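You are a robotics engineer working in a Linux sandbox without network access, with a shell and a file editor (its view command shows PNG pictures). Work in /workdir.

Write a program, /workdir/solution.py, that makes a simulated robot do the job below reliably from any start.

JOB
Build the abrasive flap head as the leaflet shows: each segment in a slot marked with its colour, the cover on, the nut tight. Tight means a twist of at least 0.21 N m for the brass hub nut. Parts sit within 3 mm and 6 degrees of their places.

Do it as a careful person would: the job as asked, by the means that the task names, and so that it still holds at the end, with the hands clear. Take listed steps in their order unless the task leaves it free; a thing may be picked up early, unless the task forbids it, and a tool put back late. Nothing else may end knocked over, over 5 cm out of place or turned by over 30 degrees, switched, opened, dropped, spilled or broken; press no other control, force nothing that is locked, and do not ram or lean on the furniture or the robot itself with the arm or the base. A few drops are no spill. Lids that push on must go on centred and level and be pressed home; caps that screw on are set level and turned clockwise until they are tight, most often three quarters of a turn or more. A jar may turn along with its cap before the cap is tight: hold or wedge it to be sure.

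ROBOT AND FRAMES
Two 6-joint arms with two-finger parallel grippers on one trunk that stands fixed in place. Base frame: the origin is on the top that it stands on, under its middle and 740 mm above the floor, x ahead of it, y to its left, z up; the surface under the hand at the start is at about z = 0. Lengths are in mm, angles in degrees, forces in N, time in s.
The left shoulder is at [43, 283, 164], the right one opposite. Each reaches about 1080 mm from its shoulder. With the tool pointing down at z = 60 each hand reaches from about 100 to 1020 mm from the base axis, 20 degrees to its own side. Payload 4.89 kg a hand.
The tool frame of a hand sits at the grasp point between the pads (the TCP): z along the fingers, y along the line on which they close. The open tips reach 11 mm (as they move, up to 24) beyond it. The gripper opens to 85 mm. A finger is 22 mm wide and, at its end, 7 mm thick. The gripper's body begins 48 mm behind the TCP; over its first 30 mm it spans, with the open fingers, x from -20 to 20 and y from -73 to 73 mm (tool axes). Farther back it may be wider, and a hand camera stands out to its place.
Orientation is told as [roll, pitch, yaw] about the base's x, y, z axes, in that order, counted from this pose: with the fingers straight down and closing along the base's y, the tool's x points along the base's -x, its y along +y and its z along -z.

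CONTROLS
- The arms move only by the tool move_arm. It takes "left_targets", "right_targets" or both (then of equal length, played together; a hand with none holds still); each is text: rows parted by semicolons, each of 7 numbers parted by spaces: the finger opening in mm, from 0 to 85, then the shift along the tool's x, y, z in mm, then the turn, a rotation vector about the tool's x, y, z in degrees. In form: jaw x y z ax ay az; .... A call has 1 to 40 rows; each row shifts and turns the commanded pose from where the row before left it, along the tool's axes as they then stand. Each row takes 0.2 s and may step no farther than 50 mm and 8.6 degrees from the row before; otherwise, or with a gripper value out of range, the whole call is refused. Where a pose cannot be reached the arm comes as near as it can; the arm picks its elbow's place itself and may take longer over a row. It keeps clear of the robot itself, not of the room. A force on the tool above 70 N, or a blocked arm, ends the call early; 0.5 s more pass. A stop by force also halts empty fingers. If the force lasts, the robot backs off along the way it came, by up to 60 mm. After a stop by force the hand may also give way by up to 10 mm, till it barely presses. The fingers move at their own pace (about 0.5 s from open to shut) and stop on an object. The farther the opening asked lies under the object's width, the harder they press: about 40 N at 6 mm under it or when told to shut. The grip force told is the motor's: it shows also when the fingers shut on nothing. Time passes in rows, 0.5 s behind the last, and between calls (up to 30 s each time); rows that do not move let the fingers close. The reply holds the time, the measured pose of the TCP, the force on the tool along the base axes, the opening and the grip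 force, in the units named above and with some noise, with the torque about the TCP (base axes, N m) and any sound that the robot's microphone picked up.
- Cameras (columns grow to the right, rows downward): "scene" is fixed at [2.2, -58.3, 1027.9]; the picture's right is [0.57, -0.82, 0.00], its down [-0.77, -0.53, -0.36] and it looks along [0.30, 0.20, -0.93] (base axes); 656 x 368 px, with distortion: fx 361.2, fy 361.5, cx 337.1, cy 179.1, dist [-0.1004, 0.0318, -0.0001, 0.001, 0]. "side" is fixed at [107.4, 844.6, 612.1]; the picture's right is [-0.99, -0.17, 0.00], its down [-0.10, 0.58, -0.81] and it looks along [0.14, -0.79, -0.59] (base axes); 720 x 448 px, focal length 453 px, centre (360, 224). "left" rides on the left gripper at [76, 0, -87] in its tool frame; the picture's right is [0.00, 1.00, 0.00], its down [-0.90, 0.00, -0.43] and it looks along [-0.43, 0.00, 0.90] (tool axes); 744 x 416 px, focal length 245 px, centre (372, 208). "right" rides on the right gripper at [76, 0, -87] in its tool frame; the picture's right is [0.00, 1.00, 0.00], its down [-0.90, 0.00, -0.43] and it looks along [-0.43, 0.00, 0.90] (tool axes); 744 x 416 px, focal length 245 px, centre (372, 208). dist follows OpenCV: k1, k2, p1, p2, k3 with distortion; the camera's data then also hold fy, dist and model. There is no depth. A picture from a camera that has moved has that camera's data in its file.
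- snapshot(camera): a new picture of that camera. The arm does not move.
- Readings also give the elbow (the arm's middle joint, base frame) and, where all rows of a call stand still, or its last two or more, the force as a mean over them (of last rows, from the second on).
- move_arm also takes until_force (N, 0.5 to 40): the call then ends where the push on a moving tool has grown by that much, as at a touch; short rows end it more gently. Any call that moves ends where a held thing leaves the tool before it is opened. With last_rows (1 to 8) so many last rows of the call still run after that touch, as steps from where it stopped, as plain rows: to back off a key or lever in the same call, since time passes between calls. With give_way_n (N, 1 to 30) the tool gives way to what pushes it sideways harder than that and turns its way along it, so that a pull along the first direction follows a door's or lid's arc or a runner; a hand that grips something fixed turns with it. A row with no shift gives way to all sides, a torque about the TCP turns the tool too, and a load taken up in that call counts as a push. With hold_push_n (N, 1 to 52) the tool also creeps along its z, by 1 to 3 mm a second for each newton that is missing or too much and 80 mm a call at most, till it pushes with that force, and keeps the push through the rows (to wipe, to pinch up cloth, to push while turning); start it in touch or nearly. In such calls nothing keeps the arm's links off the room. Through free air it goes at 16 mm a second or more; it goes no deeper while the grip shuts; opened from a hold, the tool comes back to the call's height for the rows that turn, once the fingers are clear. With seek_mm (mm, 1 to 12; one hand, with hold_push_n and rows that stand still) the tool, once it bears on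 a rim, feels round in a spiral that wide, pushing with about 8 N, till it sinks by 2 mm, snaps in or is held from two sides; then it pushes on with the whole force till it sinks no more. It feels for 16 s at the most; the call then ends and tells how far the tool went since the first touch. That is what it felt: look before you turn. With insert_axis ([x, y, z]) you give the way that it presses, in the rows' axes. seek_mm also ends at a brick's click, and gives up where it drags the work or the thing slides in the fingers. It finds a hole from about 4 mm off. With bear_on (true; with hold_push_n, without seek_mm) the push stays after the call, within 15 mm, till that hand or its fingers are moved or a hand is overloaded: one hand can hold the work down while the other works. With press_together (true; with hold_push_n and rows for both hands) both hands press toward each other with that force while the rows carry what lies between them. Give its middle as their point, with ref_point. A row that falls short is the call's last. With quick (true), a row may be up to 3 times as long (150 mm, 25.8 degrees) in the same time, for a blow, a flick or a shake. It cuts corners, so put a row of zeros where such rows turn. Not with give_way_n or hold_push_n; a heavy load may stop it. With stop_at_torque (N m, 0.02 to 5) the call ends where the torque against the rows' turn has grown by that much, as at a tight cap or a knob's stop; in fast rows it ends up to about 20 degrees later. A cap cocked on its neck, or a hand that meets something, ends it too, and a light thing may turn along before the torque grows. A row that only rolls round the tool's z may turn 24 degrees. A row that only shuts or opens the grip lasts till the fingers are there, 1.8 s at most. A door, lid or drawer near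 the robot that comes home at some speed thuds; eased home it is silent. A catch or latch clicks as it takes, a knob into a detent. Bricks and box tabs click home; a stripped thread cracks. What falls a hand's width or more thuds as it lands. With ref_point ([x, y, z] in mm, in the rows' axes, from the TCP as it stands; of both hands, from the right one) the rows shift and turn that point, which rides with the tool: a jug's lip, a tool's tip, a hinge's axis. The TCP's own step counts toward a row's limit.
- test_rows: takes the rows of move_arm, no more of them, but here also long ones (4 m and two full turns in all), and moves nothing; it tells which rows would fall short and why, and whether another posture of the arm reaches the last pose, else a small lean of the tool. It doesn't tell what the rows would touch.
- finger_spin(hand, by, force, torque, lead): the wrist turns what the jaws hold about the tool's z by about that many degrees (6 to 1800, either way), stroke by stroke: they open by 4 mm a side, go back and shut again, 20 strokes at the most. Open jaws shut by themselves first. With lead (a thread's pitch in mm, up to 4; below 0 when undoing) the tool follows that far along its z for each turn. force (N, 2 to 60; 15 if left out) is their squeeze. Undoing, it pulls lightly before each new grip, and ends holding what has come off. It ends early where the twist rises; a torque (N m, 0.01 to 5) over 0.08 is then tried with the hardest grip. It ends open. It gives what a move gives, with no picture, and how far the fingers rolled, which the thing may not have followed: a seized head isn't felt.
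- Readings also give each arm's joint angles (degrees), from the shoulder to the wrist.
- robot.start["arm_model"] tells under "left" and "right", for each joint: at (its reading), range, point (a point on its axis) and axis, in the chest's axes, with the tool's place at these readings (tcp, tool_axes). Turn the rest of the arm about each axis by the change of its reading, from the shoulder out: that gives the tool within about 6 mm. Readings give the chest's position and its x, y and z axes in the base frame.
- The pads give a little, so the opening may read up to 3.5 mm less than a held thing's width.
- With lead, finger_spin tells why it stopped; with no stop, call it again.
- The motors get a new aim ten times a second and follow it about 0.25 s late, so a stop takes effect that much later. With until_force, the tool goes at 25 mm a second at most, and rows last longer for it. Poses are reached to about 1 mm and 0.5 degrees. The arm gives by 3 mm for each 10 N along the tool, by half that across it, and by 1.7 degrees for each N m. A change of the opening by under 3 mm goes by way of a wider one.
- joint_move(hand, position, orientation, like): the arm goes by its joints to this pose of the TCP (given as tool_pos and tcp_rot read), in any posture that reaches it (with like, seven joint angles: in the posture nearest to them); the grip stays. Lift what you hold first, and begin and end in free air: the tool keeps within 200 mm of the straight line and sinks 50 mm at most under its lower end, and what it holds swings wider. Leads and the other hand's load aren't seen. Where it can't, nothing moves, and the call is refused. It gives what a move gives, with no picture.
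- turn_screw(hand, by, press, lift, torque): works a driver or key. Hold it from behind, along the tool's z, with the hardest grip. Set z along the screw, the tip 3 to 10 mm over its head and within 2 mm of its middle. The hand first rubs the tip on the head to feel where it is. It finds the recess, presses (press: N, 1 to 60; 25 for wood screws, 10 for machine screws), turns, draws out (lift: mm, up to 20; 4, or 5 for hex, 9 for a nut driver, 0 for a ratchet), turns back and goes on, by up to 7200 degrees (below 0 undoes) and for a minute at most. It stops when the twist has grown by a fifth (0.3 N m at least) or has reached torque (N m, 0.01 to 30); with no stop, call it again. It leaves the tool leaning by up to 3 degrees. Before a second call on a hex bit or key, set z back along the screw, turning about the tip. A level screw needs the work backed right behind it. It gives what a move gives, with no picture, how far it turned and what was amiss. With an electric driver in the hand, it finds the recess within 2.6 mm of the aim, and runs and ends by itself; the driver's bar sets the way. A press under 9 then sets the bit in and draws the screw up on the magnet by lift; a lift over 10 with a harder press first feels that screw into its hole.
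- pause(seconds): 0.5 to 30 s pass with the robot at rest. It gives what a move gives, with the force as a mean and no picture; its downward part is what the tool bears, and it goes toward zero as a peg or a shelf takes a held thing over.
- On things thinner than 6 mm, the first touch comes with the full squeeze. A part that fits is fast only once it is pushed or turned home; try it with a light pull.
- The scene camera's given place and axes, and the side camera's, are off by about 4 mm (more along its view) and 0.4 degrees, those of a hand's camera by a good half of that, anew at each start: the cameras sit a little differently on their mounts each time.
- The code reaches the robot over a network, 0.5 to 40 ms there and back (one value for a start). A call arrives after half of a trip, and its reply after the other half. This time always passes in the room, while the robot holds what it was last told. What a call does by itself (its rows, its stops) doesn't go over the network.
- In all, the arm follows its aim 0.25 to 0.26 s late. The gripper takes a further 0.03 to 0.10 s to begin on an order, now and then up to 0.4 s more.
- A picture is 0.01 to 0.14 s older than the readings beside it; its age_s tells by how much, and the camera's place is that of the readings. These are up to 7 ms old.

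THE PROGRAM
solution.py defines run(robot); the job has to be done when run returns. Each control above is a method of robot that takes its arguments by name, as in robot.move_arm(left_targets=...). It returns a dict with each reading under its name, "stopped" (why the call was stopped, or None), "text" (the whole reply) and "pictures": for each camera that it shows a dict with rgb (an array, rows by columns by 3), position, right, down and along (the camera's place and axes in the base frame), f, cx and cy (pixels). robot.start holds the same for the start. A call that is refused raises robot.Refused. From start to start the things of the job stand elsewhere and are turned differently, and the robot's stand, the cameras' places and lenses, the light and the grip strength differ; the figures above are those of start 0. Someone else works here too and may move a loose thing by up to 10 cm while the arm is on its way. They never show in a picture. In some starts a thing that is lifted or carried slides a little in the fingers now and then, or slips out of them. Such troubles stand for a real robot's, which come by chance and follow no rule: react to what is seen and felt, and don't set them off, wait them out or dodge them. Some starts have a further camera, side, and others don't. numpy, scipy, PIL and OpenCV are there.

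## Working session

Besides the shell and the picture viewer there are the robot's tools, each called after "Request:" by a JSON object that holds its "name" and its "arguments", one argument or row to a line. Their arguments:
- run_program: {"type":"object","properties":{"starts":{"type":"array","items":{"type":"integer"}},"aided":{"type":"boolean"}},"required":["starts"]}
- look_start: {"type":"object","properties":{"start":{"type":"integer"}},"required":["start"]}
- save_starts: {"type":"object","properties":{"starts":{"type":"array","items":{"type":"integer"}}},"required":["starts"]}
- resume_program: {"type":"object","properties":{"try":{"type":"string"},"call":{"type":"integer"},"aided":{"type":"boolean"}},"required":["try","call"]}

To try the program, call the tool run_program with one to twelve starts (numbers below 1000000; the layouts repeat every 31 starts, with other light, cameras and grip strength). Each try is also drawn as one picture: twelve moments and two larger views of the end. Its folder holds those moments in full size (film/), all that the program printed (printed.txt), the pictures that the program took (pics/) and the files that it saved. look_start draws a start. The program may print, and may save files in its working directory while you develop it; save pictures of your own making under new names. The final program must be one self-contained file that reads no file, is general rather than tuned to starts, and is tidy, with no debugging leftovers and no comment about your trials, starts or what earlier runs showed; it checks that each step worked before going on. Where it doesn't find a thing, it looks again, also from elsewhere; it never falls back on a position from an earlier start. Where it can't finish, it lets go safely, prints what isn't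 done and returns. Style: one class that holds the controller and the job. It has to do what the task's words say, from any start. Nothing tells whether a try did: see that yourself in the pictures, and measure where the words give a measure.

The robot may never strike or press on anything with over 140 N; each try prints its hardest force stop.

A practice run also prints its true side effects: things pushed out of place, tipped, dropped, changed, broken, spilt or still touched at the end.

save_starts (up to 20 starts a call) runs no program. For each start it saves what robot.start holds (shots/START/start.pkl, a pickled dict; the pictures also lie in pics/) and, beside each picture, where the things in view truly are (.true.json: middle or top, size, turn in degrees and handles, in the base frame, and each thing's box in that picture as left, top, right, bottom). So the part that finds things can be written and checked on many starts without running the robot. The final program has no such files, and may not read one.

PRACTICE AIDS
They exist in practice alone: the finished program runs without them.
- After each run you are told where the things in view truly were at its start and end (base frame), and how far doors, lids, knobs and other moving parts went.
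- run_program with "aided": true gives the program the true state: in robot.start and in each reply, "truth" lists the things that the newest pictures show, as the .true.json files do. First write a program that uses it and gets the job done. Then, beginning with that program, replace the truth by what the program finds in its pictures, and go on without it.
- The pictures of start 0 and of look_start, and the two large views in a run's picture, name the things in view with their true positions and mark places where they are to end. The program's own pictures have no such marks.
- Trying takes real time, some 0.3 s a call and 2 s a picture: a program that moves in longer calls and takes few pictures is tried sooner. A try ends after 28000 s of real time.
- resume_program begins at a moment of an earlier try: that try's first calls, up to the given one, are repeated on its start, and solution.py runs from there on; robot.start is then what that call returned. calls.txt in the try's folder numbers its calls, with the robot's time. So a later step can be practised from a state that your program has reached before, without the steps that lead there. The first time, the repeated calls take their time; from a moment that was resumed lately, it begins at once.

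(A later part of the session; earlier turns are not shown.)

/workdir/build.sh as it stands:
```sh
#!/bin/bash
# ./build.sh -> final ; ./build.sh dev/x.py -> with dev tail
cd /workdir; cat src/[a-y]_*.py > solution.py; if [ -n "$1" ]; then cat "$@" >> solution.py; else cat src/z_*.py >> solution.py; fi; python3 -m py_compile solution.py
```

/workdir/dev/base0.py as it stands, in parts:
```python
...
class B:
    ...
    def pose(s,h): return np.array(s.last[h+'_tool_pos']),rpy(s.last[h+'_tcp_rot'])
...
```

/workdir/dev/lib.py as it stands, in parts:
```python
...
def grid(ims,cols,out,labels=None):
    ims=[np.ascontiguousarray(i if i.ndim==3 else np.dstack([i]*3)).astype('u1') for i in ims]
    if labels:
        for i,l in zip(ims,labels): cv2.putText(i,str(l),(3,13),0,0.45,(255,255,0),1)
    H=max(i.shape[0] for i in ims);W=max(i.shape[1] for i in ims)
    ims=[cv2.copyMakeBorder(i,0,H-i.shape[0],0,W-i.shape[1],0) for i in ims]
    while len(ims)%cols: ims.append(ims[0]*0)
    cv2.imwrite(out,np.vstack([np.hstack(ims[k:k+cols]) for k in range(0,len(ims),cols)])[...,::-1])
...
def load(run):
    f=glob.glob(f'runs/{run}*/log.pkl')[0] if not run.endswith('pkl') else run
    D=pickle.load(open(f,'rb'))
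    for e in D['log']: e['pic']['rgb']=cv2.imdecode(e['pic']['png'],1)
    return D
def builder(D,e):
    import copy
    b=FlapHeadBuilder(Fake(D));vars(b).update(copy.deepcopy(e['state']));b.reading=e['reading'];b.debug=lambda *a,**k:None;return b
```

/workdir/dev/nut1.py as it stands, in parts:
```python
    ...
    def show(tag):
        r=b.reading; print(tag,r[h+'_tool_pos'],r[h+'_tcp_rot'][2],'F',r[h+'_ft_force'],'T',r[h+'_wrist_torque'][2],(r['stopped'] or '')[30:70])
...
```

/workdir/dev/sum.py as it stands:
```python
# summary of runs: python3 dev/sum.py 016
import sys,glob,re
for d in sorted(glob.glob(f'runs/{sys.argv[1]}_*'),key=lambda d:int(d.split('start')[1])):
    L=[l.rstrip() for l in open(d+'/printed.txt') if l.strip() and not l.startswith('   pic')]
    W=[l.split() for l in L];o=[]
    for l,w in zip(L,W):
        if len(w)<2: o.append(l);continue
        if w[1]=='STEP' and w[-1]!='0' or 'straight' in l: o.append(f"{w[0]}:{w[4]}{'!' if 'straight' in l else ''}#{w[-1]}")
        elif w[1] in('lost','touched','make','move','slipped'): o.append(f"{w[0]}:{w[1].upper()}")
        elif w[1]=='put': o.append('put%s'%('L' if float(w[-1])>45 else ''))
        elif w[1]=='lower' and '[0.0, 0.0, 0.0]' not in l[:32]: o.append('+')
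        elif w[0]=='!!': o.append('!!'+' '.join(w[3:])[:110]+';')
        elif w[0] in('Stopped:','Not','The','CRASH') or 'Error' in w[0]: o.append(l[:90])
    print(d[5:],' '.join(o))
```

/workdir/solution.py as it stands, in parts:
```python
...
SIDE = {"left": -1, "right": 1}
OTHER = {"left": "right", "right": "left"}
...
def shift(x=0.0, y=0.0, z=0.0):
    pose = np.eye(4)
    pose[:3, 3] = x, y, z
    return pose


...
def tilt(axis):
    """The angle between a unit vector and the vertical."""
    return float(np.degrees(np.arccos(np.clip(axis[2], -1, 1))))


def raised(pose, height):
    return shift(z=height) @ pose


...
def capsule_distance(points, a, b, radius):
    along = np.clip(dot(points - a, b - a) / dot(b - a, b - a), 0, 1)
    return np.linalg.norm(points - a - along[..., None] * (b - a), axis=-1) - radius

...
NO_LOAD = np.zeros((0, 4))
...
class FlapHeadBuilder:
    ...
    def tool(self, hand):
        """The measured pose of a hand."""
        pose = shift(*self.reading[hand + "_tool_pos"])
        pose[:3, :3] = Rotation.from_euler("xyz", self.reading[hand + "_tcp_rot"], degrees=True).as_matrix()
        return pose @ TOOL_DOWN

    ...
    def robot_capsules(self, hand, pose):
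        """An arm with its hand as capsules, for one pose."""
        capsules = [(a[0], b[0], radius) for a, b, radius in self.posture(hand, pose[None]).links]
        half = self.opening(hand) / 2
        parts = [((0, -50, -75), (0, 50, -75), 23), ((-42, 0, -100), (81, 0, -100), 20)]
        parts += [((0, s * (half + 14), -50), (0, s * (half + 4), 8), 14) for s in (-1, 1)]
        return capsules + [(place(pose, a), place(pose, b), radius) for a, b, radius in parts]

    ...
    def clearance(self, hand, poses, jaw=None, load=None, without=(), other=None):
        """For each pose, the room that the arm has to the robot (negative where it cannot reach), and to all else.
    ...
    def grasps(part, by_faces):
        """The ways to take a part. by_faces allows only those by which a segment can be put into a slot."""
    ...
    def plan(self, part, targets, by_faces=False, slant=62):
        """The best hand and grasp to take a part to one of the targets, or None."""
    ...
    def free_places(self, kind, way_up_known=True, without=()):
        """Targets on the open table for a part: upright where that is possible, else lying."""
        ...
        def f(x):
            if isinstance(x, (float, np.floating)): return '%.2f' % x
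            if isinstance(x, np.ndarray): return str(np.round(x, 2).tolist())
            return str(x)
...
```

Request:
{"name": "run_program", "arguments": {
  "starts": [0,1,2,3,4,5,6,7],
  "aided": true
}}

```text
start 0: the program ran to its end; ended at 629 s after 429 calls; force stops 0; side effects: none; picture: runs/016_start0/film.png
truly, at the start (base frame, mm): slotted hub middle [165.0, 49.0, 40.0], turned 140.0 degrees; coarse abrasive segment middle [298.0, 401.0, 20.0], turned 112.0 degrees; medium abrasive segment middle [296.0, 258.0, 20.0], turned -180.0 degrees; fine abrasive segment middle [179.0, 385.0, 6.0], turned -6.0 degrees; coarse abrasive segment middle [362.0, -49.0, 20.0], turned 160.0 degrees; medium abrasive segment middle [193.0, 440.0, 6.0], turned 128.0 degrees; fine abrasive segment middle [436.0, -177.0, 20.0], turned 105.0 degrees; coarse abrasive segment middle [331.0, 57.0, 20.0], turned 52.0 degrees; medium abrasive segment middle [134.0, -204.0, 20.0], turned 62.0 degrees; fine abrasive segment middle [317.0, -286.0, 20.0], turned 126.0 degrees; hub cover middle [142.0, -102.0, 8.0], turned -157.0 degrees; brass hub nut middle [338.0, 183.0, 9.0], turned 89.0 degrees; flap head leaflet middle [574.0, 83.0, 133.0], turned -94.0 degrees; ribbed block middle [230.0, -220.0, 10.0], turned -90.0 degrees
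truly, at the end (base frame, mm): slotted hub middle [164.0, 50.0, 40.0], turned 140.0 degrees; coarse abrasive segment middle [192.0, 83.0, 30.0], turned 50.0 degrees; medium abrasive segment middle [127.0, 28.0, 30.0], turned -150.0 degrees; fine abrasive segment middle [179.0, 385.0, 6.0], turned -6.0 degrees; coarse abrasive segment middle [122.0, 57.0, 30.0], turned 170.0 degrees; medium abrasive segment middle [165.0, 93.0, 30.0], turned 90.0 degrees; fine abrasive segment middle [208.0, 57.0, 30.0], turned 10.0 degrees; coarse abrasive segment middle [180.0, 8.0, 30.0], turned -70.0 degrees; medium abrasive segment middle [203.0, 27.0, 30.0], turned -29.0 degrees; fine abrasive segment middle [149.0, 8.0, 30.0], turned -110.0 degrees; hub cover middle [142.0, -102.0, 8.0], turned -157.0 degrees; brass hub nut middle [338.0, 183.0, 9.0], turned 89.0 degrees

start 1: the program ran to its end; ended at 837 s after 535 calls; force stops 0; side effects: none; picture: runs/016_start1/film.png
truly, at the start (base frame, mm): slotted hub middle [297.0, -46.0, 40.0], turned -96.0 degrees; coarse abrasive segment middle [156.0, 328.0, 6.0], turned 43.0 degrees; medium abrasive segment middle [131.0, -78.0, 20.0], turned 39.0 degrees; fine abrasive segment middle [314.0, 286.0, 20.0], turned 12.0 degrees; coarse abrasive segment middle [343.0, -244.0, 20.0], turned -16.0 degrees; medium abrasive segment middle [133.0, 157.0, 20.0], turned 33.0 degrees; fine abrasive segment middle [186.0, 105.0, 20.0], turned -34.0 degrees; coarse abrasive segment middle [341.0, 109.0, 20.0], turned -148.0 degrees; medium abrasive segment middle [140.0, -303.0, 20.0], turned 51.0 degrees; fine abrasive segment middle [269.0, -339.0, 20.0], turned 180.0 degrees; hub cover middle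 [437.0, -187.0, 8.0], turned 162.0 degrees; brass hub nut middle [205.0, 459.0, 9.0], turned -65.0 degrees; flap head leaflet middle [547.0, 108.0, 133.0], turned -70.0 degrees; ribbed block middle [237.0, -246.0, 10.0], turned -87.0 degrees; ribbed block middle [230.0, 260.0, 10.0], turned -90.0 degrees
truly, at the end (base frame, mm): slotted hub middle [298.0, -46.0, 40.0], turned -95.0 degrees; coarse abrasive segment middle [323.0, -10.0, 30.0], turned 54.0 degrees; medium abrasive segment middle [339.0, -65.0, 30.0], turned -25.0 degrees; fine abrasive segment middle [340.0, -35.0, 30.0], turned 14.0 degrees; coarse abrasive segment middle [254.0, -42.0, 30.0], turned 175.0 degrees; medium abrasive segment middle [262.0, -71.0, 30.0], turned -145.0 degrees; fine abrasive segment middle [286.0, -88.0, 30.0], turned -105.0 degrees; coarse abrasive segment middle [316.0, -85.0, 30.0], turned -65.0 degrees; medium abrasive segment middle [294.0, -2.0, 30.0], turned 93.0 degrees; fine abrasive segment middle [267.0, -15.0, 30.0], turned 135.0 degrees; hub cover middle [298.0, -46.0, 58.0], turned -22.0 degrees; brass hub nut middle [298.0, -46.0, 75.0], turned -9.0 degrees

start 2: the program ran to its end; ended at 917 s after 555 calls; force stops 0; side effects: none; picture: runs/016_start2/film.png
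truly, at the start (base frame, mm): slotted hub middle [366.0, -321.0, 40.0], turned 53.0 degrees; coarse abrasive segment middle [61.0, 87.0, 6.0], turned 52.0 degrees; medium abrasive segment middle [326.0, 269.0, 20.0], turned -24.0 degrees; fine abrasive segment middle [249.0, 333.0, 20.0], turned -49.0 degrees; coarse abrasive segment middle [140.0, -259.0, 20.0], turned 44.0 degrees; medium abrasive segment middle [212.0, -181.0, 20.0], turned -174.0 degrees; fine abrasive segment middle [357.0, 31.0, 20.0], turned -179.0 degrees; coarse abrasive segment middle [372.0, 126.0, 20.0], turned 110.0 degrees; medium abrasive segment middle [146.0, -89.0, 20.0], turned -174.0 degrees; fine abrasive segment middle [214.0, -462.0, 6.0], turned 130.0 degrees; hub cover middle [410.0, -133.0, 8.0], turned -28.0 degrees; brass hub nut middle [316.0, 201.0, 9.0], turned 82.0 degrees; flap head leaflet middle [576.0, -156.0, 133.0], turned -93.0 degrees; ribbed block middle [158.0, 162.0, 10.0], turned -106.0 degrees
truly, at the end (base frame, mm): slotted hub middle [365.0, -321.0, 40.0], turned 56.0 degrees; coarse abrasive segment middle [326.0, -340.0, 30.0], turned -155.0 degrees; medium abrasive segment middle [347.0, -360.0, 30.0], turned -114.0 degrees; fine abrasive segment middle [377.0, -363.0, 30.0], turned -74.0 degrees; coarse abrasive segment middle [369.0, -277.0, 30.0], turned 85.0 degrees; medium abrasive segment middle [340.0, -285.0, 30.0], turned 126.0 degrees; fine abrasive segment middle [322.0, -310.0, 30.0], turned 166.0 degrees; coarse abrasive segment middle [401.0, -346.0, 30.0], turned -35.0 degrees; medium abrasive segment middle [408.0, -316.0, 30.0], turned 5.0 degrees; fine abrasive segment middle [396.0, -290.0, 30.0], turned 45.0 degrees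; hub cover middle [365.0, -320.0, 58.0], turned 73.0 degrees; brass hub nut middle [365.0, -321.0, 75.0], turned 16.0 degrees

start 3: the program ran to its end; ended at 388 s after 269 calls; force stops 0; side effects: none; picture: runs/016_start3/film.png
truly, at the start (base frame, mm): slotted hub middle [383.0, 4.0, 40.0], turned 92.0 degrees; coarse abrasive segment middle [208.0, 398.0, 20.0], turned -4.0 degrees; medium abrasive segment middle [412.0, 192.0, 20.0], turned 45.0 degrees; fine abrasive segment middle [167.0, 83.0, 12.0], turned 140.0 degrees; coarse abrasive segment middle [437.0, -103.0, 20.0], turned -105.0 degrees; medium abrasive segment middle [363.0, 168.0, 20.0], turned 68.0 degrees; fine abrasive segment middle [343.0, -291.0, 20.0], turned 117.0 degrees; coarse abrasive segment middle [299.0, 421.0, 20.0], turned 153.0 degrees; medium abrasive segment middle [150.0, -54.0, 20.0], turned -137.0 degrees; fine abrasive segment middle [133.0, -267.0, 20.0], turned 17.0 degrees; hub cover middle [51.0, -91.0, 8.0], turned 84.0 degrees; brass hub nut middle [277.0, 155.0, 9.0], turned 139.0 degrees; flap head leaflet middle [577.0, -25.0, 133.0], turned -94.0 degrees
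truly, at the end (base frame, mm): slotted hub middle [383.0, 2.0, 40.0], turned 91.0 degrees; coarse abrasive segment middle [377.0, -155.0, 20.0], turned -150.0 degrees; medium abrasive segment middle [412.0, 192.0, 20.0], turned 45.0 degrees; fine abrasive segment middle [167.0, 83.0, 12.0], turned 140.0 degrees; coarse abrasive segment middle [363.0, -37.0, 30.0], turned -118.0 degrees; medium abrasive segment middle [363.0, 168.0, 20.0], turned 68.0 degrees; fine abrasive segment middle [343.0, -291.0, 20.0], turned 117.0 degrees; coarse abrasive segment middle [361.0, 39.0, 30.0], turned 121.0 degrees; medium abrasive segment middle [150.0, -54.0, 20.0], turned -137.0 degrees; fine abrasive segment middle [133.0, -267.0, 20.0], turned 17.0 degrees; hub cover middle [51.0, -91.0, 8.0], turned 84.0 degrees; brass hub nut middle [277.0, 155.0, 9.0], turned 139.0 degrees

start 4: the program ran to its end; ended at 815 s after 513 calls; force stops 0; side effects: none; picture: runs/016_start4/film.png
truly, at the start (base frame, mm): slotted hub middle [129.0, -91.0, 40.0], turned -64.0 degrees; coarse abrasive segment middle [303.0, 68.0, 20.0], turned 22.0 degrees; medium abrasive segment middle [251.0, -161.0, 20.0], turned -134.0 degrees; fine abrasive segment middle [160.0, 73.0, 20.0], turned -25.0 degrees; coarse abrasive segment middle [394.0, -87.0, 20.0], turned -23.0 degrees; medium abrasive segment middle [367.0, 215.0, 20.0], turned 132.0 degrees; fine abrasive segment middle [316.0, -383.0, 20.0], turned 169.0 degrees; coarse abrasive segment middle [142.0, 188.0, 20.0], turned -71.0 degrees; medium abrasive segment middle [133.0, -206.0, 20.0], turned 23.0 degrees; fine abrasive segment middle [266.0, -240.0, 20.0], turned -77.0 degrees; hub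 cover middle [379.0, -241.0, 8.0], turned -154.0 degrees; brass hub nut middle [332.0, -2.0, 9.0], turned 40.0 degrees; flap head leaflet middle [601.0, -75.0, 133.0], turned -87.0 degrees; ribbed block middle [214.0, -334.0, 10.0], turned -92.0 degrees; ribbed block middle [230.0, 160.0, 10.0], turned -90.0 degrees
truly, at the end (base frame, mm): slotted hub middle [126.0, -87.0, 40.0], turned -63.0 degrees; coarse abrasive segment middle [87.0, -108.0, 30.0], turned -152.0 degrees; medium abrasive segment middle [169.0, -82.0, 30.0], turned 7.0 degrees; fine abrasive segment middle [139.0, -129.0, 30.0], turned -72.0 degrees; coarse abrasive segment middle [163.0, -112.0, 30.0], turned -33.0 degrees; medium abrasive segment middle [109.0, -129.0, 30.0], turned -113.0 degrees; fine abrasive segment middle [155.0, -56.0, 30.0], turned 48.0 degrees; coarse abrasive segment middle [128.0, -44.0, 30.0], turned 88.0 degrees; medium abrasive segment middle [99.0, -53.0, 30.0], turned 127.0 degrees; fine abrasive segment middle [83.0, -78.0, 30.0], turned 168.0 degrees; hub cover middle [126.0, -87.0, 58.0], turned -37.0 degrees; brass hub nut middle [126.0, -87.0, 75.0], turned -39.0 degrees

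start 5: the program ran to its end; ended at 886 s after 530 calls; force stops 0; side effects: none; picture: runs/016_start5/film.png
truly, at the start (base frame, mm): slotted hub middle [257.0, 48.0, 40.0], turned -99.0 degrees; coarse abrasive segment middle [251.0, 153.0, 20.0], turned -18.0 degrees; medium abrasive segment middle [130.0, -120.0, 20.0], turned 11.0 degrees; fine abrasive segment middle [432.0, 213.0, 20.0], turned -115.0 degrees; coarse abrasive segment middle [298.0, -85.0, 20.0], turned -50.0 degrees; medium abrasive segment middle [167.0, 33.0, 20.0], turned 84.0 degrees; fine abrasive segment middle [402.0, -46.0, 20.0], turned 139.0 degrees; coarse abrasive segment middle [316.0, 404.0, 20.0], turned 154.0 degrees; medium abrasive segment middle [166.0, -281.0, 20.0], turned -32.0 degrees; fine abrasive segment middle [328.0, -299.0, 20.0], turned -155.0 degrees; hub cover middle [402.0, -209.0, 8.0], turned 168.0 degrees; brass hub nut middle [342.0, 262.0, 9.0], turned -131.0 degrees; flap head leaflet middle [569.0, -119.0, 133.0], turned -93.0 degrees
truly, at the end (base frame, mm): slotted hub middle [257.0, 48.0, 40.0], turned -117.0 degrees; coarse abrasive segment middle [294.0, 72.0, 30.0], turned 32.0 degrees; medium abrasive segment middle [214.0, 38.0, 30.0], turned -167.0 degrees; fine abrasive segment middle [300.0, 42.0, 30.0], turned -11.0 degrees; coarse abrasive segment middle [259.0, 4.0, 30.0], turned -88.0 degrees; medium abrasive segment middle [270.0, 90.0, 30.0], turned 73.0 degrees; fine abrasive segment middle [231.0, 13.0, 30.0], turned -127.0 degrees; coarse abrasive segment middle [218.0, 68.0, 30.0], turned 154.0 degrees; medium abrasive segment middle [288.0, 16.0, 30.0], turned -47.0 degrees; fine abrasive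 segment middle [240.0, 88.0, 30.0], turned 113.0 degrees; hub cover middle [257.0, 47.0, 58.0], turned -84.0 degrees; brass hub nut middle [257.0, 48.0, 75.0], turned 156.0 degrees

start 6: the program ran to its end; ended at 795 s after 497 calls; force stops 0; side effects: none; picture: runs/016_start6/film.png
truly, at the start (base frame, mm): slotted hub middle [299.0, -153.0, 40.0], turned -88.0 degrees; coarse abrasive segment middle [265.0, 26.0, 20.0], turned 167.0 degrees; medium abrasive segment middle [387.0, 155.0, 20.0], turned -150.0 degrees; fine abrasive segment middle [279.0, 311.0, 20.0], turned 103.0 degrees; coarse abrasive segment middle [414.0, -193.0, 20.0], turned 22.0 degrees; medium abrasive segment middle [324.0, 51.0, 20.0], turned 52.0 degrees; fine abrasive segment middle [316.0, -312.0, 6.0], turned -100.0 degrees; coarse abrasive segment middle [159.0, 278.0, 20.0], turned -131.0 degrees; medium abrasive segment middle [158.0, -53.0, 20.0], turned 154.0 degrees; fine abrasive segment middle [176.0, -203.0, 20.0], turned 1.0 degrees; hub cover middle [402.0, -28.0, 8.0], turned -46.0 degrees; brass hub nut middle [447.0, 214.0, 9.0], turned 100.0 degrees; flap head leaflet middle [573.0, -169.0, 133.0], turned -95.0 degrees; ribbed block middle [244.0, -334.0, 10.0], turned -78.0 degrees; ribbed block middle [230.0, 160.0, 10.0], turned -90.0 degrees
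truly, at the end (base frame, mm): slotted hub middle [298.0, -153.0, 40.0], turned -87.0 degrees; coarse abrasive segment middle [254.0, -155.0, 30.0], turned -177.0 degrees; medium abrasive segment middle [287.0, -110.0, 30.0], turned 103.0 degrees; fine abrasive segment middle [293.0, -196.0, 30.0], turned -96.0 degrees; coarse abrasive segment middle [322.0, -188.0, 30.0], turned -56.0 degrees; medium abrasive segment middle [266.0, -183.0, 30.0], turned -137.0 degrees; fine abrasive segment middle [339.0, -134.0, 30.0], turned 24.0 degrees; coarse abrasive segment middle [317.0, -113.0, 30.0], turned 64.0 degrees; medium abrasive segment middle [340.0, -165.0, 30.0], turned -16.0 degrees; fine abrasive segment middle [263.0, -127.0, 30.0], turned 144.0 degrees; hub cover middle [298.0, -153.0, 58.0], turned -103.0 degrees; brass hub nut middle [298.0, -153.0, 75.0], turned 103.0 degrees

start 7: the program ran to its end; ended at 1021 s after 622 calls; force stops 0; side effects: none; picture: runs/016_start7/film.png
truly, at the start (base frame, mm): slotted hub middle [218.0, -42.0, 40.0], turned -89.0 degrees; coarse abrasive segment middle [251.0, 101.0, 20.0], turned 0.0 degrees; medium abrasive segment middle [250.0, 290.0, 20.0], turned 133.0 degrees; fine abrasive segment middle [316.0, 153.0, 20.0], turned -157.0 degrees; coarse abrasive segment middle [168.0, -368.0, 32.0], turned 75.0 degrees; medium abrasive segment middle [165.0, 58.0, 20.0], turned 159.0 degrees; fine abrasive segment middle [321.0, 14.0, 20.0], turned 0.0 degrees; coarse abrasive segment middle [103.0, 174.0, 20.0], turned 119.0 degrees; medium abrasive segment middle [220.0, -189.0, 20.0], turned -69.0 degrees; fine abrasive segment middle [371.0, -107.0, 20.0], turned 72.0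 degrees; hub cover middle [64.0, -131.0, 8.0], turned 65.0 degrees; brass hub nut middle [364.0, 280.0, 9.0], turned -73.0 degrees; flap head leaflet middle [532.0, -11.0, 133.0], turned -97.0 degrees
truly, at the end (base frame, mm): slotted hub middle [218.0, -40.0, 40.0], turned -89.0 degrees; coarse abrasive segment middle [238.0, -1.0, 30.0], turned 62.0 degrees; medium abrasive segment middle [185.0, -69.0, 30.0], turned -139.0 degrees; fine abrasive segment middle [211.0, -83.0, 30.0], turned -99.0 degrees; coarse abrasive segment middle [174.0, -40.0, 30.0], turned -179.0 degrees; medium abrasive segment middle [260.0, -53.0, 30.0], turned -18.0 degrees; fine abrasive segment middle [259.0, -24.0, 30.0], turned 21.0 degrees; coarse abrasive segment middle [240.0, -77.0, 30.0], turned -58.0 degrees; medium abrasive segment middle [208.0, 3.0, 30.0], turned 102.0 degrees; fine abrasive segment middle [184.0, -12.0, 30.0], turned 140.0 degrees; hub cover middle [218.0, -40.0, 58.0], turned -83.0 degrees; brass hub nut middle [218.0, -40.0, 75.0], turned 67.0 degrees
```

```bash
cd /workdir
./build.sh; cp solution.py backup_v1.py; python3 dev/sum.py 016; grep -h " stroke \| nut 0" runs/016_start[15]/printed.txt | cut -c1-120; grep -h "stroke True" runs/016_*/printed.txt | cut -c1-120
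```

```text
016_start0 put 352:green#1 403:blue#1 411:blue#2 475:blue#1 483:blue#2 540:blue#1 549:blue#2 558:blue#3 566:blue#4 574:blue#5 583:blue#6 590:blue#7 594:blue#8 598:blue#9 604:blue#10 608:blue#11 614:blue#12 619:blue#13 Not done: put a blue segment in, put the cover on, put the nut on, tighten the nut
016_start1 !!168.8 None {'right hand out of reach, approached as far as the arm can': 'row 1 (row 1: the arm would meet the; putL !!169.6 None {'right hand out of reach, approached as far as the arm can': 'row 1 (row 1: the arm would meet the; 182:red#1 put 227:red#2 put 472:blue#1 put 644:nut#1 The flap head is built.
016_start2 169:TOUCHED putL 188:red#1 put 245:red#2 putL 485:blue#1 put 584:blue#1 The flap head is built.
016_start3 198:red#1 242:red#2 270:red#3 270:MAKE 274:red#4 274:MAKE 288:red#5 288:MAKE 294:red#6 294:MAKE 301:red#7 301:MAKE 305:red#8 305:MAKE 309:red#9 309:MAKE 316:red#10 316:MAKE 322:red#11 322:MAKE 337:red#12 337:MAKE 344:red#13 344:MAKE put Not done: put a red segment in, put a green segment in, put a green segment in, put a gree
016_start4 + + 286:green#1 + + + + + + + + + + + + put 386:green#2 The flap head is built.
016_start5 146:MAKE 150:red#1 !!330.4 None {'left hand out of reach, approached as far as the arm can': 'row 4 (row 4: the arm would meet the ; 330:TOUCHED 332:green#1 !!365.6 None {'left hand out of reach, approached as far as the arm can': 'row 5 (row 5: the arm would meet the ; 366:TOUCHED 367:green#2 !!402.0 None {'left hand out of reach, approached as far as the arm can': 'row 9 (row 9: the arm would meet the ; 402:TOUCHED 404:green#3 put 450:green#4 The flap head is built.
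016_start6 put 181:red#1 put 461:blue#1 + + The flap head is built.
016_start7 !!120.9 None {'heard': 'thud'}; !!122.1 stopped in row 4 (left hand): the held thing left the tool; the commanded pose is now the measured one {; 124:LOST 124:LOST 124:LOST 124:red#1 138:red#2 145:red#3 put !!176.1 stopped in row 8 (right hand): the held thing left the tool; the commanded pose is now the measured one ; 182:LOST 182:LOST 182:LOST 182:red#4 putL 236:red#5 put 305:red#6 put 409:red#1 put 541:green#1 The flap head is built.
595 nut 0.36 [-0.13, -0.16, 58.86] 0.36
685 nut 0.89 [-0.33, -0.06, 73.61] 0.64
685 STEP tighten the nut 0
704 stroke False 12 296.00 False [0.76, 1.19, -1.82] [-2.0, 2.4, 12.4] [-0.05, 0.13, 0.04] 30.90
720 stroke False 12 295.60 False [0.46, -0.41, -2.19] [-0.8, -5.7, 12.1] [-0.03, 0.11, 0.06] 30.90
735 stroke False 12 295.40 False [0.56, 0.19, -1.16] [-1.0, -1.8, 14.2] [0.02, -0.08, 0.06] 30.80
752 stroke False 12 295.90 False [0.76, -0.21, -2.44] [-2.4, -2.8, 11.2] [-0.05, 0.07, 0.02] 30.70
768 stroke False 12 296.10 False [0.66, 0.69, -1.91] [-3.1, -2.4, 10.7] [-0.02, 0.05, 0.04] 30.90
784 stroke False 12 296.10 False [0.66, -0.01, -2.08] [-3.0, -1.8, 11.5] [-0.04, 0.04, 0.04] 30.70
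800 stroke False 12 295.80 False [0.36, 0.49, -2.35] [-2.9, -2.9, 14.3] [-0.06, 0.06, 0.07] 31.30
810 stroke False 12 76.70 True [-0.64, 0.09, -0.52] [-2.2, -1.8, 0.8] [0.12, 0.06, -0.08] 30.90
820 stroke True 16 20.60 True [1.16, -0.51, -5.66] [-0.4, 0.5, 1.5] [-0.05, -0.13, 0.02] 30.80
833 nut 0.84 [-0.26, 0.41, 65.92] 0.55
688 nut 0.25 [-0.25, 0.18, 60.22] 0.14
727 nut 0.93 [-0.04, 0.04, 73.79] 0.61
727 STEP tighten the nut 0
748 stroke False 12 295.70 False [3.21, -3.36, -3.4] [6.2, -2.6, 11.6] [-0.09, -0.1, 0.06] 30.90
764 stroke False 12 295.60 False [0.71, 1.44, -2.27] [-3.1, 7.9, 11.0] [-0.04, 0.01, 0.07] 30.90
780 stroke False 12 295.50 False [-0.19, -0.06, -2.14] [-4.6, -1.2, 10.4] [0.08, 0.03, 0.04] 30.80
796 stroke False 12 296.20 False [0.51, -0.26, -2.62] [-2.8, 2.7, 10.8] [0.04, 0.09, 0.07] 31.00
813 stroke False 12 295.90 False [-0.39, -0.46, -1.39] [-2.8, 1.8, 11.3] [0.05, 0.05, 0.01] 31.20
829 stroke False 12 295.60 False [-0.09, -0.36, -2.26] [-3.0, 3.3, 11.1] [0.09, 0.1, 0.06] 30.90
845 stroke False 12 295.80 False [0.81, -0.66, -2.44] [1.3, 1.7, 11.2] [0.08, 0.08, 0.09] 30.50
856 stroke False 12 100.30 True [-0.79, -0.56, -1.41] [-0.6, 0.0, -0.2] [0.03, -0.01, -0.2] 30.60
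865 stroke True 16 13.30 True [-0.29, 0.34, -5.36] [-0.6, 0.8, -0.3] [0.06, 0.03, -0.01] 30.70
879 nut 0.93 [0.14, 0.24, 66.03] 0.52
820 stroke True 16 20.60 True [1.16, -0.51, -5.66] [-0.4, 0.5, 1.5] [-0.05, -0.13, 0.02] 30.80
898 stroke True 16 12.70 True [1.0, -0.62, -2.47] [0.0, -0.1, 0.8] [0.02, -0.04, -0.01] 30.80
797 stroke True 16 7.60 True [0.24, 0.34, -0.7] [-0.1, 0.8, -0.4] [0.02, 0.1, -0.03] 30.70
865 stroke True 16 13.30 True [-0.29, 0.34, -5.36] [-0.6, 0.8, -0.3] [0.06, 0.03, -0.01] 30.70
777 stroke True 16 14.00 True [0.79, -0.16, -1.93] [0.9, 0.4, 0.5] [-0.1, 0.06, 0.02] 31.00
1002 stroke True 16 18.30 True [-0.4, -1.74, -14.7] [-0.7, 1.2, 0.5] [0.07, -0.08, -0.13] 31.20
```

```bash
cd /workdir && cat > dev/show.sh <<'EOF'
#!/bin/bash
# dev/show.sh run t0 t1 [all]
awk -v a=$2 -v b=$3 -v all=$4 '{ if ($1 ~ /^[0-9]+$/) t=$1; if (t>=a && t<=b && NF && (all || ($2!="slot" && $1!="pic"))) print }' runs/$1/printed.txt | cut -c1-${W:-150}
EOF
chmod +x dev/show.sh; grep -h "would meet" runs/016_*/printed.txt | cut -c1-260; dev/show.sh 016_start0 530 560; echo; dev/show.sh 016_start3 195 310; echo;  dev/show.sh 016_start4 235 386
```

```text
   !! call 114 168.8 None {'right hand out of reach, approached as far as the arm can': 'row 1 (row 1: the arm would meet the other arm; short by 12.0 mm and 0.0 degrees)'}
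   !! call 115 169.6 None {'right hand out of reach, approached as far as the arm can': 'row 1 (row 1: the arm would meet the other arm; short by 20.0 mm and 0.0 degrees)'}
   !! call 215 330.4 None {'left hand out of reach, approached as far as the arm can': 'row 4 (row 4: the arm would meet the other arm; short by 4.0 mm and 0.0 degrees)'}
   !! call 235 365.6 None {'left hand out of reach, approached as far as the arm can': 'row 5 (row 5: the arm would meet the other arm; short by 3.0 mm and 0.0 degrees)'}
   !! call 254 402.0 None {'left hand out of reach, approached as far as the arm can': 'row 9 (row 9: the arm would meet the other arm; short by 3.0 mm and 0.0 degrees)'}
540 measure blue 0.93 True [188.14, 383.97, 6.0] -6 90
540 STEP put a blue segment in 1
549 measure blue 0.94 True [187.97, 383.98, 6.0] -6 90
549 STEP put a blue segment in 2
558 measure blue 0.94 True [187.9, 383.94, 6.0] -5 90
558 STEP put a blue segment in 3

198 hub 0.73 [0.06, 0.25] 0.04
198 hub 0.78 [-0.12, 0.05] -0.21
198 STEP put a red segment in 1
215 measure red 0.89 True [436.5, 4.83, 30.22] 2 0
215 pick right red 12.40 30.40 10.78 [436.64, 4.81, 46.6] slant 0.50 [-1.0, -0.0, -0.0]
219 pre 0.87 [-0.46, 0.02, -0.0]
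224 closed 11.70 43.50 [0.4, -0.4, 0.6] [-0.61, -0.34, -1.1]
224 grip 0.34 [0.4, -3.78, 0.68] [-1.39, 1.31, -6.88]
228 hub 0.78 [0.19, -0.05] 0.11
228 grip 0.35 [-0.15, -2.77, 3.85] [0.82, 4.01, -12.71]
237 lower [0.0, 0.0, 0.0] 0.72 [-1.3, 0.4, 1.0] [0.35, -0.61]
242 hub 0.77 [-0.14, -0.25] -0.14
242 hub 0.75 [-0.01, 0.16] 0.13
242 STEP put a red segment in 2
270 measure red 0.28 False [434.68, -23.58, 93.59] -2 16
270 STEP put a red segment in 3
270 make room red ['red']
274 measure red 0.49 False [442.87, 4.84, 27.5] 6 66
274 STEP put a red segment in 4
274 make room red ['red']
288 measure red 0.37 False [445.65, -2.55, 17.66] -174 48
288 STEP put a red segment in 5
288 make room red ['red']
294 measure red 0.55 False [446.04, 4.67, 29.99] -177 8
294 STEP put a red segment in 6
294 make room red ['red']
301 measure red 0.65 False [440.73, 3.88, 34.48] 92 90
301 STEP put a red segment in 7
301 make room red ['red']
305 measure red 0.64 False [440.54, 3.88, 32.61] 116 88
305 STEP put a red segment in 8
305 make room red ['red']
309 measure red 0.47 False [440.17, -2.16, 16.53] 12 40
309 STEP put a red segment in 9
309 make room red ['red']

238 measure green 0.94 True [141.23, -202.37, 19.5] 22 0
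238 pick right green 12.40 30.40 15.52 [145.15, -200.75, 42.32] slant 15.00 [-0.97, 0.0, -0.26]
246 pre 0.93 [0.39, 0.12, 0.0]
251 closed 12.00 37.00 [0.1, 0.2, -0.1] [-0.98, -0.46, 0.48]
251 grip 0.41 [-0.38, -0.3, 1.73] [-0.43, 1.3, 1.73]
259 hub 0.83 [0.13, -0.02] -0.02
259 grip 0.00 [-0.71, -0.29, 1.41] [-0.43, 1.37, 1.73]
268 lower [0.0, 0.0, 0.0] 23.40 [-0.2, 1.4, -1.0] [-1.16, 1.17]
274 lower [-1.2, 0.0, 0.0] 18.60 [-0.1, 0.2, -0.7] [-1.26, 2.27]
280 lower [-2.4, 0.0, 0.0] 7.80 [-0.3, -0.5, 0.4] [-3.06, 4.67]
286 hub 0.75 [3.4, 2.93] 0.24
286 hub 0.73 [-0.28, -0.11] -0.04
286 STEP put a green segment in 1
295 measure green 0.94 True [360.53, 222.13, 19.5] 132 0
295 pick left green 12.40 30.40 7.68 [360.53, 222.13, 35.88] slant 0.00 [-1.0, -0.0, 0.0]
304 pre 0.96 [0.35, 0.07, 0.0]
309 closed 12.00 36.60 [0.2, -0.6, 0.0] [0.22, 0.13, 0.38]
309 grip 0.88 [-0.59, -0.63, 0.41] [0.16, 0.79, -0.27]
324 hub 0.82 [-0.25, -0.1] -0.08
324 grip 0.89 [-0.75, -0.52, 0.61] [0.19, 0.82, -0.52]
332 lower [0.0, 0.0, 0.0] 38.80 [0.6, -1.0, 0.4] [-0.08, 0.05]
335 lower [-1.2, 0.0, 0.0] 38.70 [0.8, 0.0, 0.9] [-1.08, 1.55]
338 lower [1.2, 0.0, 0.0] 38.80 [0.4, -0.7, 0.5] [0.52, -0.55]
341 lower [0.0, -1.2, 0.0] 38.90 [0.7, 0.2, 1.4] [-1.18, -0.55]
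344 lower [0.0, 1.2, 0.0] 38.90 [-0.2, -1.1, 0.7] [-0.38, 0.65]
348 lower [-1.2, -1.2, 0.0] 38.70 [-0.5, -0.5, 1.5] [-2.08, 0.25]
351 lower [-1.2, 1.2, 0.0] 38.90 [0.4, -0.4, 1.0] [0.02, 2.05]
354 lower [1.2, -1.2, 0.0] 38.90 [0.5, -0.3, 2.1] [-0.48, -1.15]
357 lower [1.2, 1.2, 0.0] 38.90 [-0.1, -0.6, 1.4] [0.52, -0.15]
360 lower [-2.4, 0.0, 0.0] 38.90 [0.5, 0.0, 1.1] [-1.58, 2.45]
363 lower [2.4, 0.0, 0.0] 39.10 [0.5, 0.7, 1.1] [0.82, -1.35]
367 lower [-2.4, -1.2, 0.0] 38.90 [0.3, -1.2, 0.7] [-2.88, 1.55]
370 lower [-2.4, 1.2, 0.0] 39.00 [-0.1, -0.6, 0.9] [-0.78, 3.05]
370 put down 12.86 [385.0, 110.0, 19.5] 0.00
384 down 0.10
386 STEP put a green segment in 2
```

```bash
cd /workdir && cat > /tmp/a.py <<'EOF'
exec(open('dev/lib.py').read())
from solution import *
D=load('016_start0');e=D['log'][-1];b=builder(D,e);b.failed=[]
print([(p.kind,p.pose[:3,3].round().tolist(),p.measured) for p in b.loose],[(k.pose[:2,3],k.length) for k in b.blocks])
p=[p for p in b.loose if p.kind=='blue' and p.measured][0]
print(b.plan(p,b.free_places('blue',False,(p,))),b.plan(p,b.free_places('blue',True,(p,))))
o=[]
for g in b.grasps(p,False):
  for h in SIDE:
    poses=[g.pose@shift(z=back/g.pose[2,2]) for back in (0,12,25,45,70,95)]
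    r=np.array(b.clearance(h,poses,g.width+8,NO_LOAD,(p,)));o.append((r.min(),h,g.width,round(tilt(-g.pose[:3,2])),g.pose[:3,2],r[0],r[1].min()))
for x in sorted(o,key=lambda x:-x[0])[:6]: print(x)
for r,t in(('016_start5',330),('016_start5',366),('016_start5',402),('016_start1',168)):
    D=load(r);e=[e for e in D['log'] if e['reading']['t']<t][-1];b=builder(D,e);h=e['hand'];T=b.tool(h)
    print(r,e['tag'],h,T[:3,3],T[:3,2],b.tool(OTHER[h])[:3,3],b.clearance(h,[T@shift(z=z) for z in (0,10,20,30,42)]+[raised(T,15)])[0])
EOF
python3 /tmp/a.py; dev/show.sh 016_start5 320 335;  dev/show.sh 016_start1 130 185
```

```text
[('blue', [188.0, 384.0, 6.0], np.True_), ('cover', [142.0, -102.0, -0.0], np.True_), ('nut', [338.0, 183.0, -0.0], np.True_)] [(array([220.18, 253.26]), np.float64(216.0)), (array([ 230.06, -219.52]), np.float64(173.99996948242188))]
None None
(np.float64(-5.88551013809381), 'left', 39.0, 60, array([-0.86,  0.09, -0.5 ]), array([ 12.79,  33.84,  57.52,  85.63, 110.36, 136.12]), np.float64(-5.88551013809381))
(np.float64(-5.88551013809381), 'left', 39.0, 60, array([-0.86,  0.09, -0.5 ]), array([ 12.79,  33.84,  57.52,  85.63, 110.36, 136.12]), np.float64(-5.88551013809381))
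(np.float64(-6.391652890630986), 'left', 39.0, 45, array([-0.7 ,  0.07, -0.71]), array([11.68, 23.81, 36.51, 49.56, 66.1 , 82.94]), np.float64(-6.391652890630986))
(np.float64(-6.391652890630986), 'right', 39.0, 45, array([-0.7 ,  0.07, -0.71]), array([17.68, 29.81, 43.89, 67.18, 69.88, 46.57]), np.float64(-6.391652890630986))
(np.float64(-6.391652890630986), 'left', 39.0, 45, array([-0.7 ,  0.07, -0.71]), array([11.68, 23.81, 36.51, 49.56, 66.1 , 82.94]), np.float64(-6.391652890630986))
(np.float64(-6.391652890630986), 'right', 39.0, 45, array([-0.7 ,  0.07, -0.71]), array([17.68, 29.81, 43.89, 67.18, 69.88, 46.57]), np.float64(-6.391652890630986))
016_start5 ('fit_part', 'pick') left [ 186.3 -295.2   77.3] [-0.22  0.14 -0.97] [ 375.8 -293.2  519.5] [ 7.63  4.39  1.99  0.5  -0.03 10.8 ]
016_start5 ('fit_part', 'pick') left [ 186. -293.   76.] [-0.22  0.14 -0.97] [ 377.8 -291.7  519.6] [ 6.19  3.14  0.96 -0.31 -0.55  9.21]
016_start5 ('fit_part', 'pick') left [ 187.6 -293.6   75.9] [-0.22  0.14 -0.97] [ 379.6 -290.8  520.9] [ 8.08  5.02  2.8   1.48  1.15 11.05]
016_start1 ('set_aside', 'pick') right [159.9 324.7  24.9] [-0.34  0.36 -0.87] [377.7 289.2 520.2] [6.03 6.11 6.03 6.76 4.54 2.02]
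327 pre 0.73 [0.09, 0.08, -0.0]
   !! call 215 330.4 None {'left hand out of reach, approached as far as the arm can': 'row 4 (row 4: the arm would meet the other arm; short by 4.0 m
330 touched [0.04, -0.22, -27.63]
332 STEP put a green segment in 1
134 hub 0.78 [0.29, 0.06] -0.08
134 hub 0.80 [-0.21, -0.47] 0.19
134 STEP put a red segment in 0
148 measure red 0.92 True [162.31, 334.48, 6.0] 43 90
148 pick right red 50.00 68.00 32.19 [160.04, 323.41, 25.27] slant 30.00 [0.0, -1.0, -0.0]
162 pre 0.95 [0.12, 0.0, -0.02]
167 closed 49.80 44.60 [-0.2, 0.0, 0.6] [-0.69, -0.66, 0.83]
167 grip 0.96 [-1.06, 0.02, -0.51] [0.38, 0.17, 2.94]
   !! call 114 168.8 None {'right hand out of reach, approached as far as the arm can': 'row 1 (row 1: the arm would meet the other arm; short by 12.0
169 put down 78.66 [415.0, -325.0, 6.0] 90.00
   !! call 115 169.6 None {'right hand out of reach, approached as far as the arm can': 'row 1 (row 1: the arm would meet the other arm; short by 20.0
180 down -0.00
182 STEP put a red segment in 1
```

```bash
cd /workdir && cat > /tmp/a.py <<'EOF'
exec(open('dev/lib.py').read())
from solution import *
for r,t,f in(('016_start5',330,lambda T:T@shift(z=14)),('016_start1',168,lambda T:raised(T,3))):
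    D=load(r);e=[e for e in D['log'] if e['reading']['t']<t][-1];b=builder(D,e);h=e['hand'];T=f(b.tool(h))
    A=b.robot_capsules(h,T);B=b.robot_capsules(OTHER[h],b.tool(OTHER[h]))
    M=np.array([[capsule_distance(np.linspace(a[0],a[1],60),*c).min()-a[2] for c in B] for a in A])
    print([(np.unravel_index(i,M.shape),M.flat[i].round(1)) for i in np.argsort(M.ravel())[:3]],e['reading'][OTHER[h]+'_joint angles'])
D=load('016_start0');es=[e for e in D['log'] if e['tag'][1]=='survey'][:4]+[D['log'][-1],D['log'][-12]]
grid([e['pic']['rgb'] for e in es],2,'/tmp/g.png')
EOF
python3 /tmp/a.py
```

```text
[((np.int64(10), np.int64(2)), np.float64(28.0)), ((np.int64(9), np.int64(2)), np.float64(31.5)), ((np.int64(10), np.int64(3)), np.float64(34.0))] [-1.4, -17.8, 0.0, 78.4, 60.8, 89.8, -1.2]
[((np.int64(9), np.int64(2)), np.float64(29.2)), ((np.int64(10), np.int64(2)), np.float64(31.7)), ((np.int64(9), np.int64(3)), np.float64(36.9))] [-0.7, -17.0, 0.0, 77.6, 60.4, 89.8, -0.7]
```

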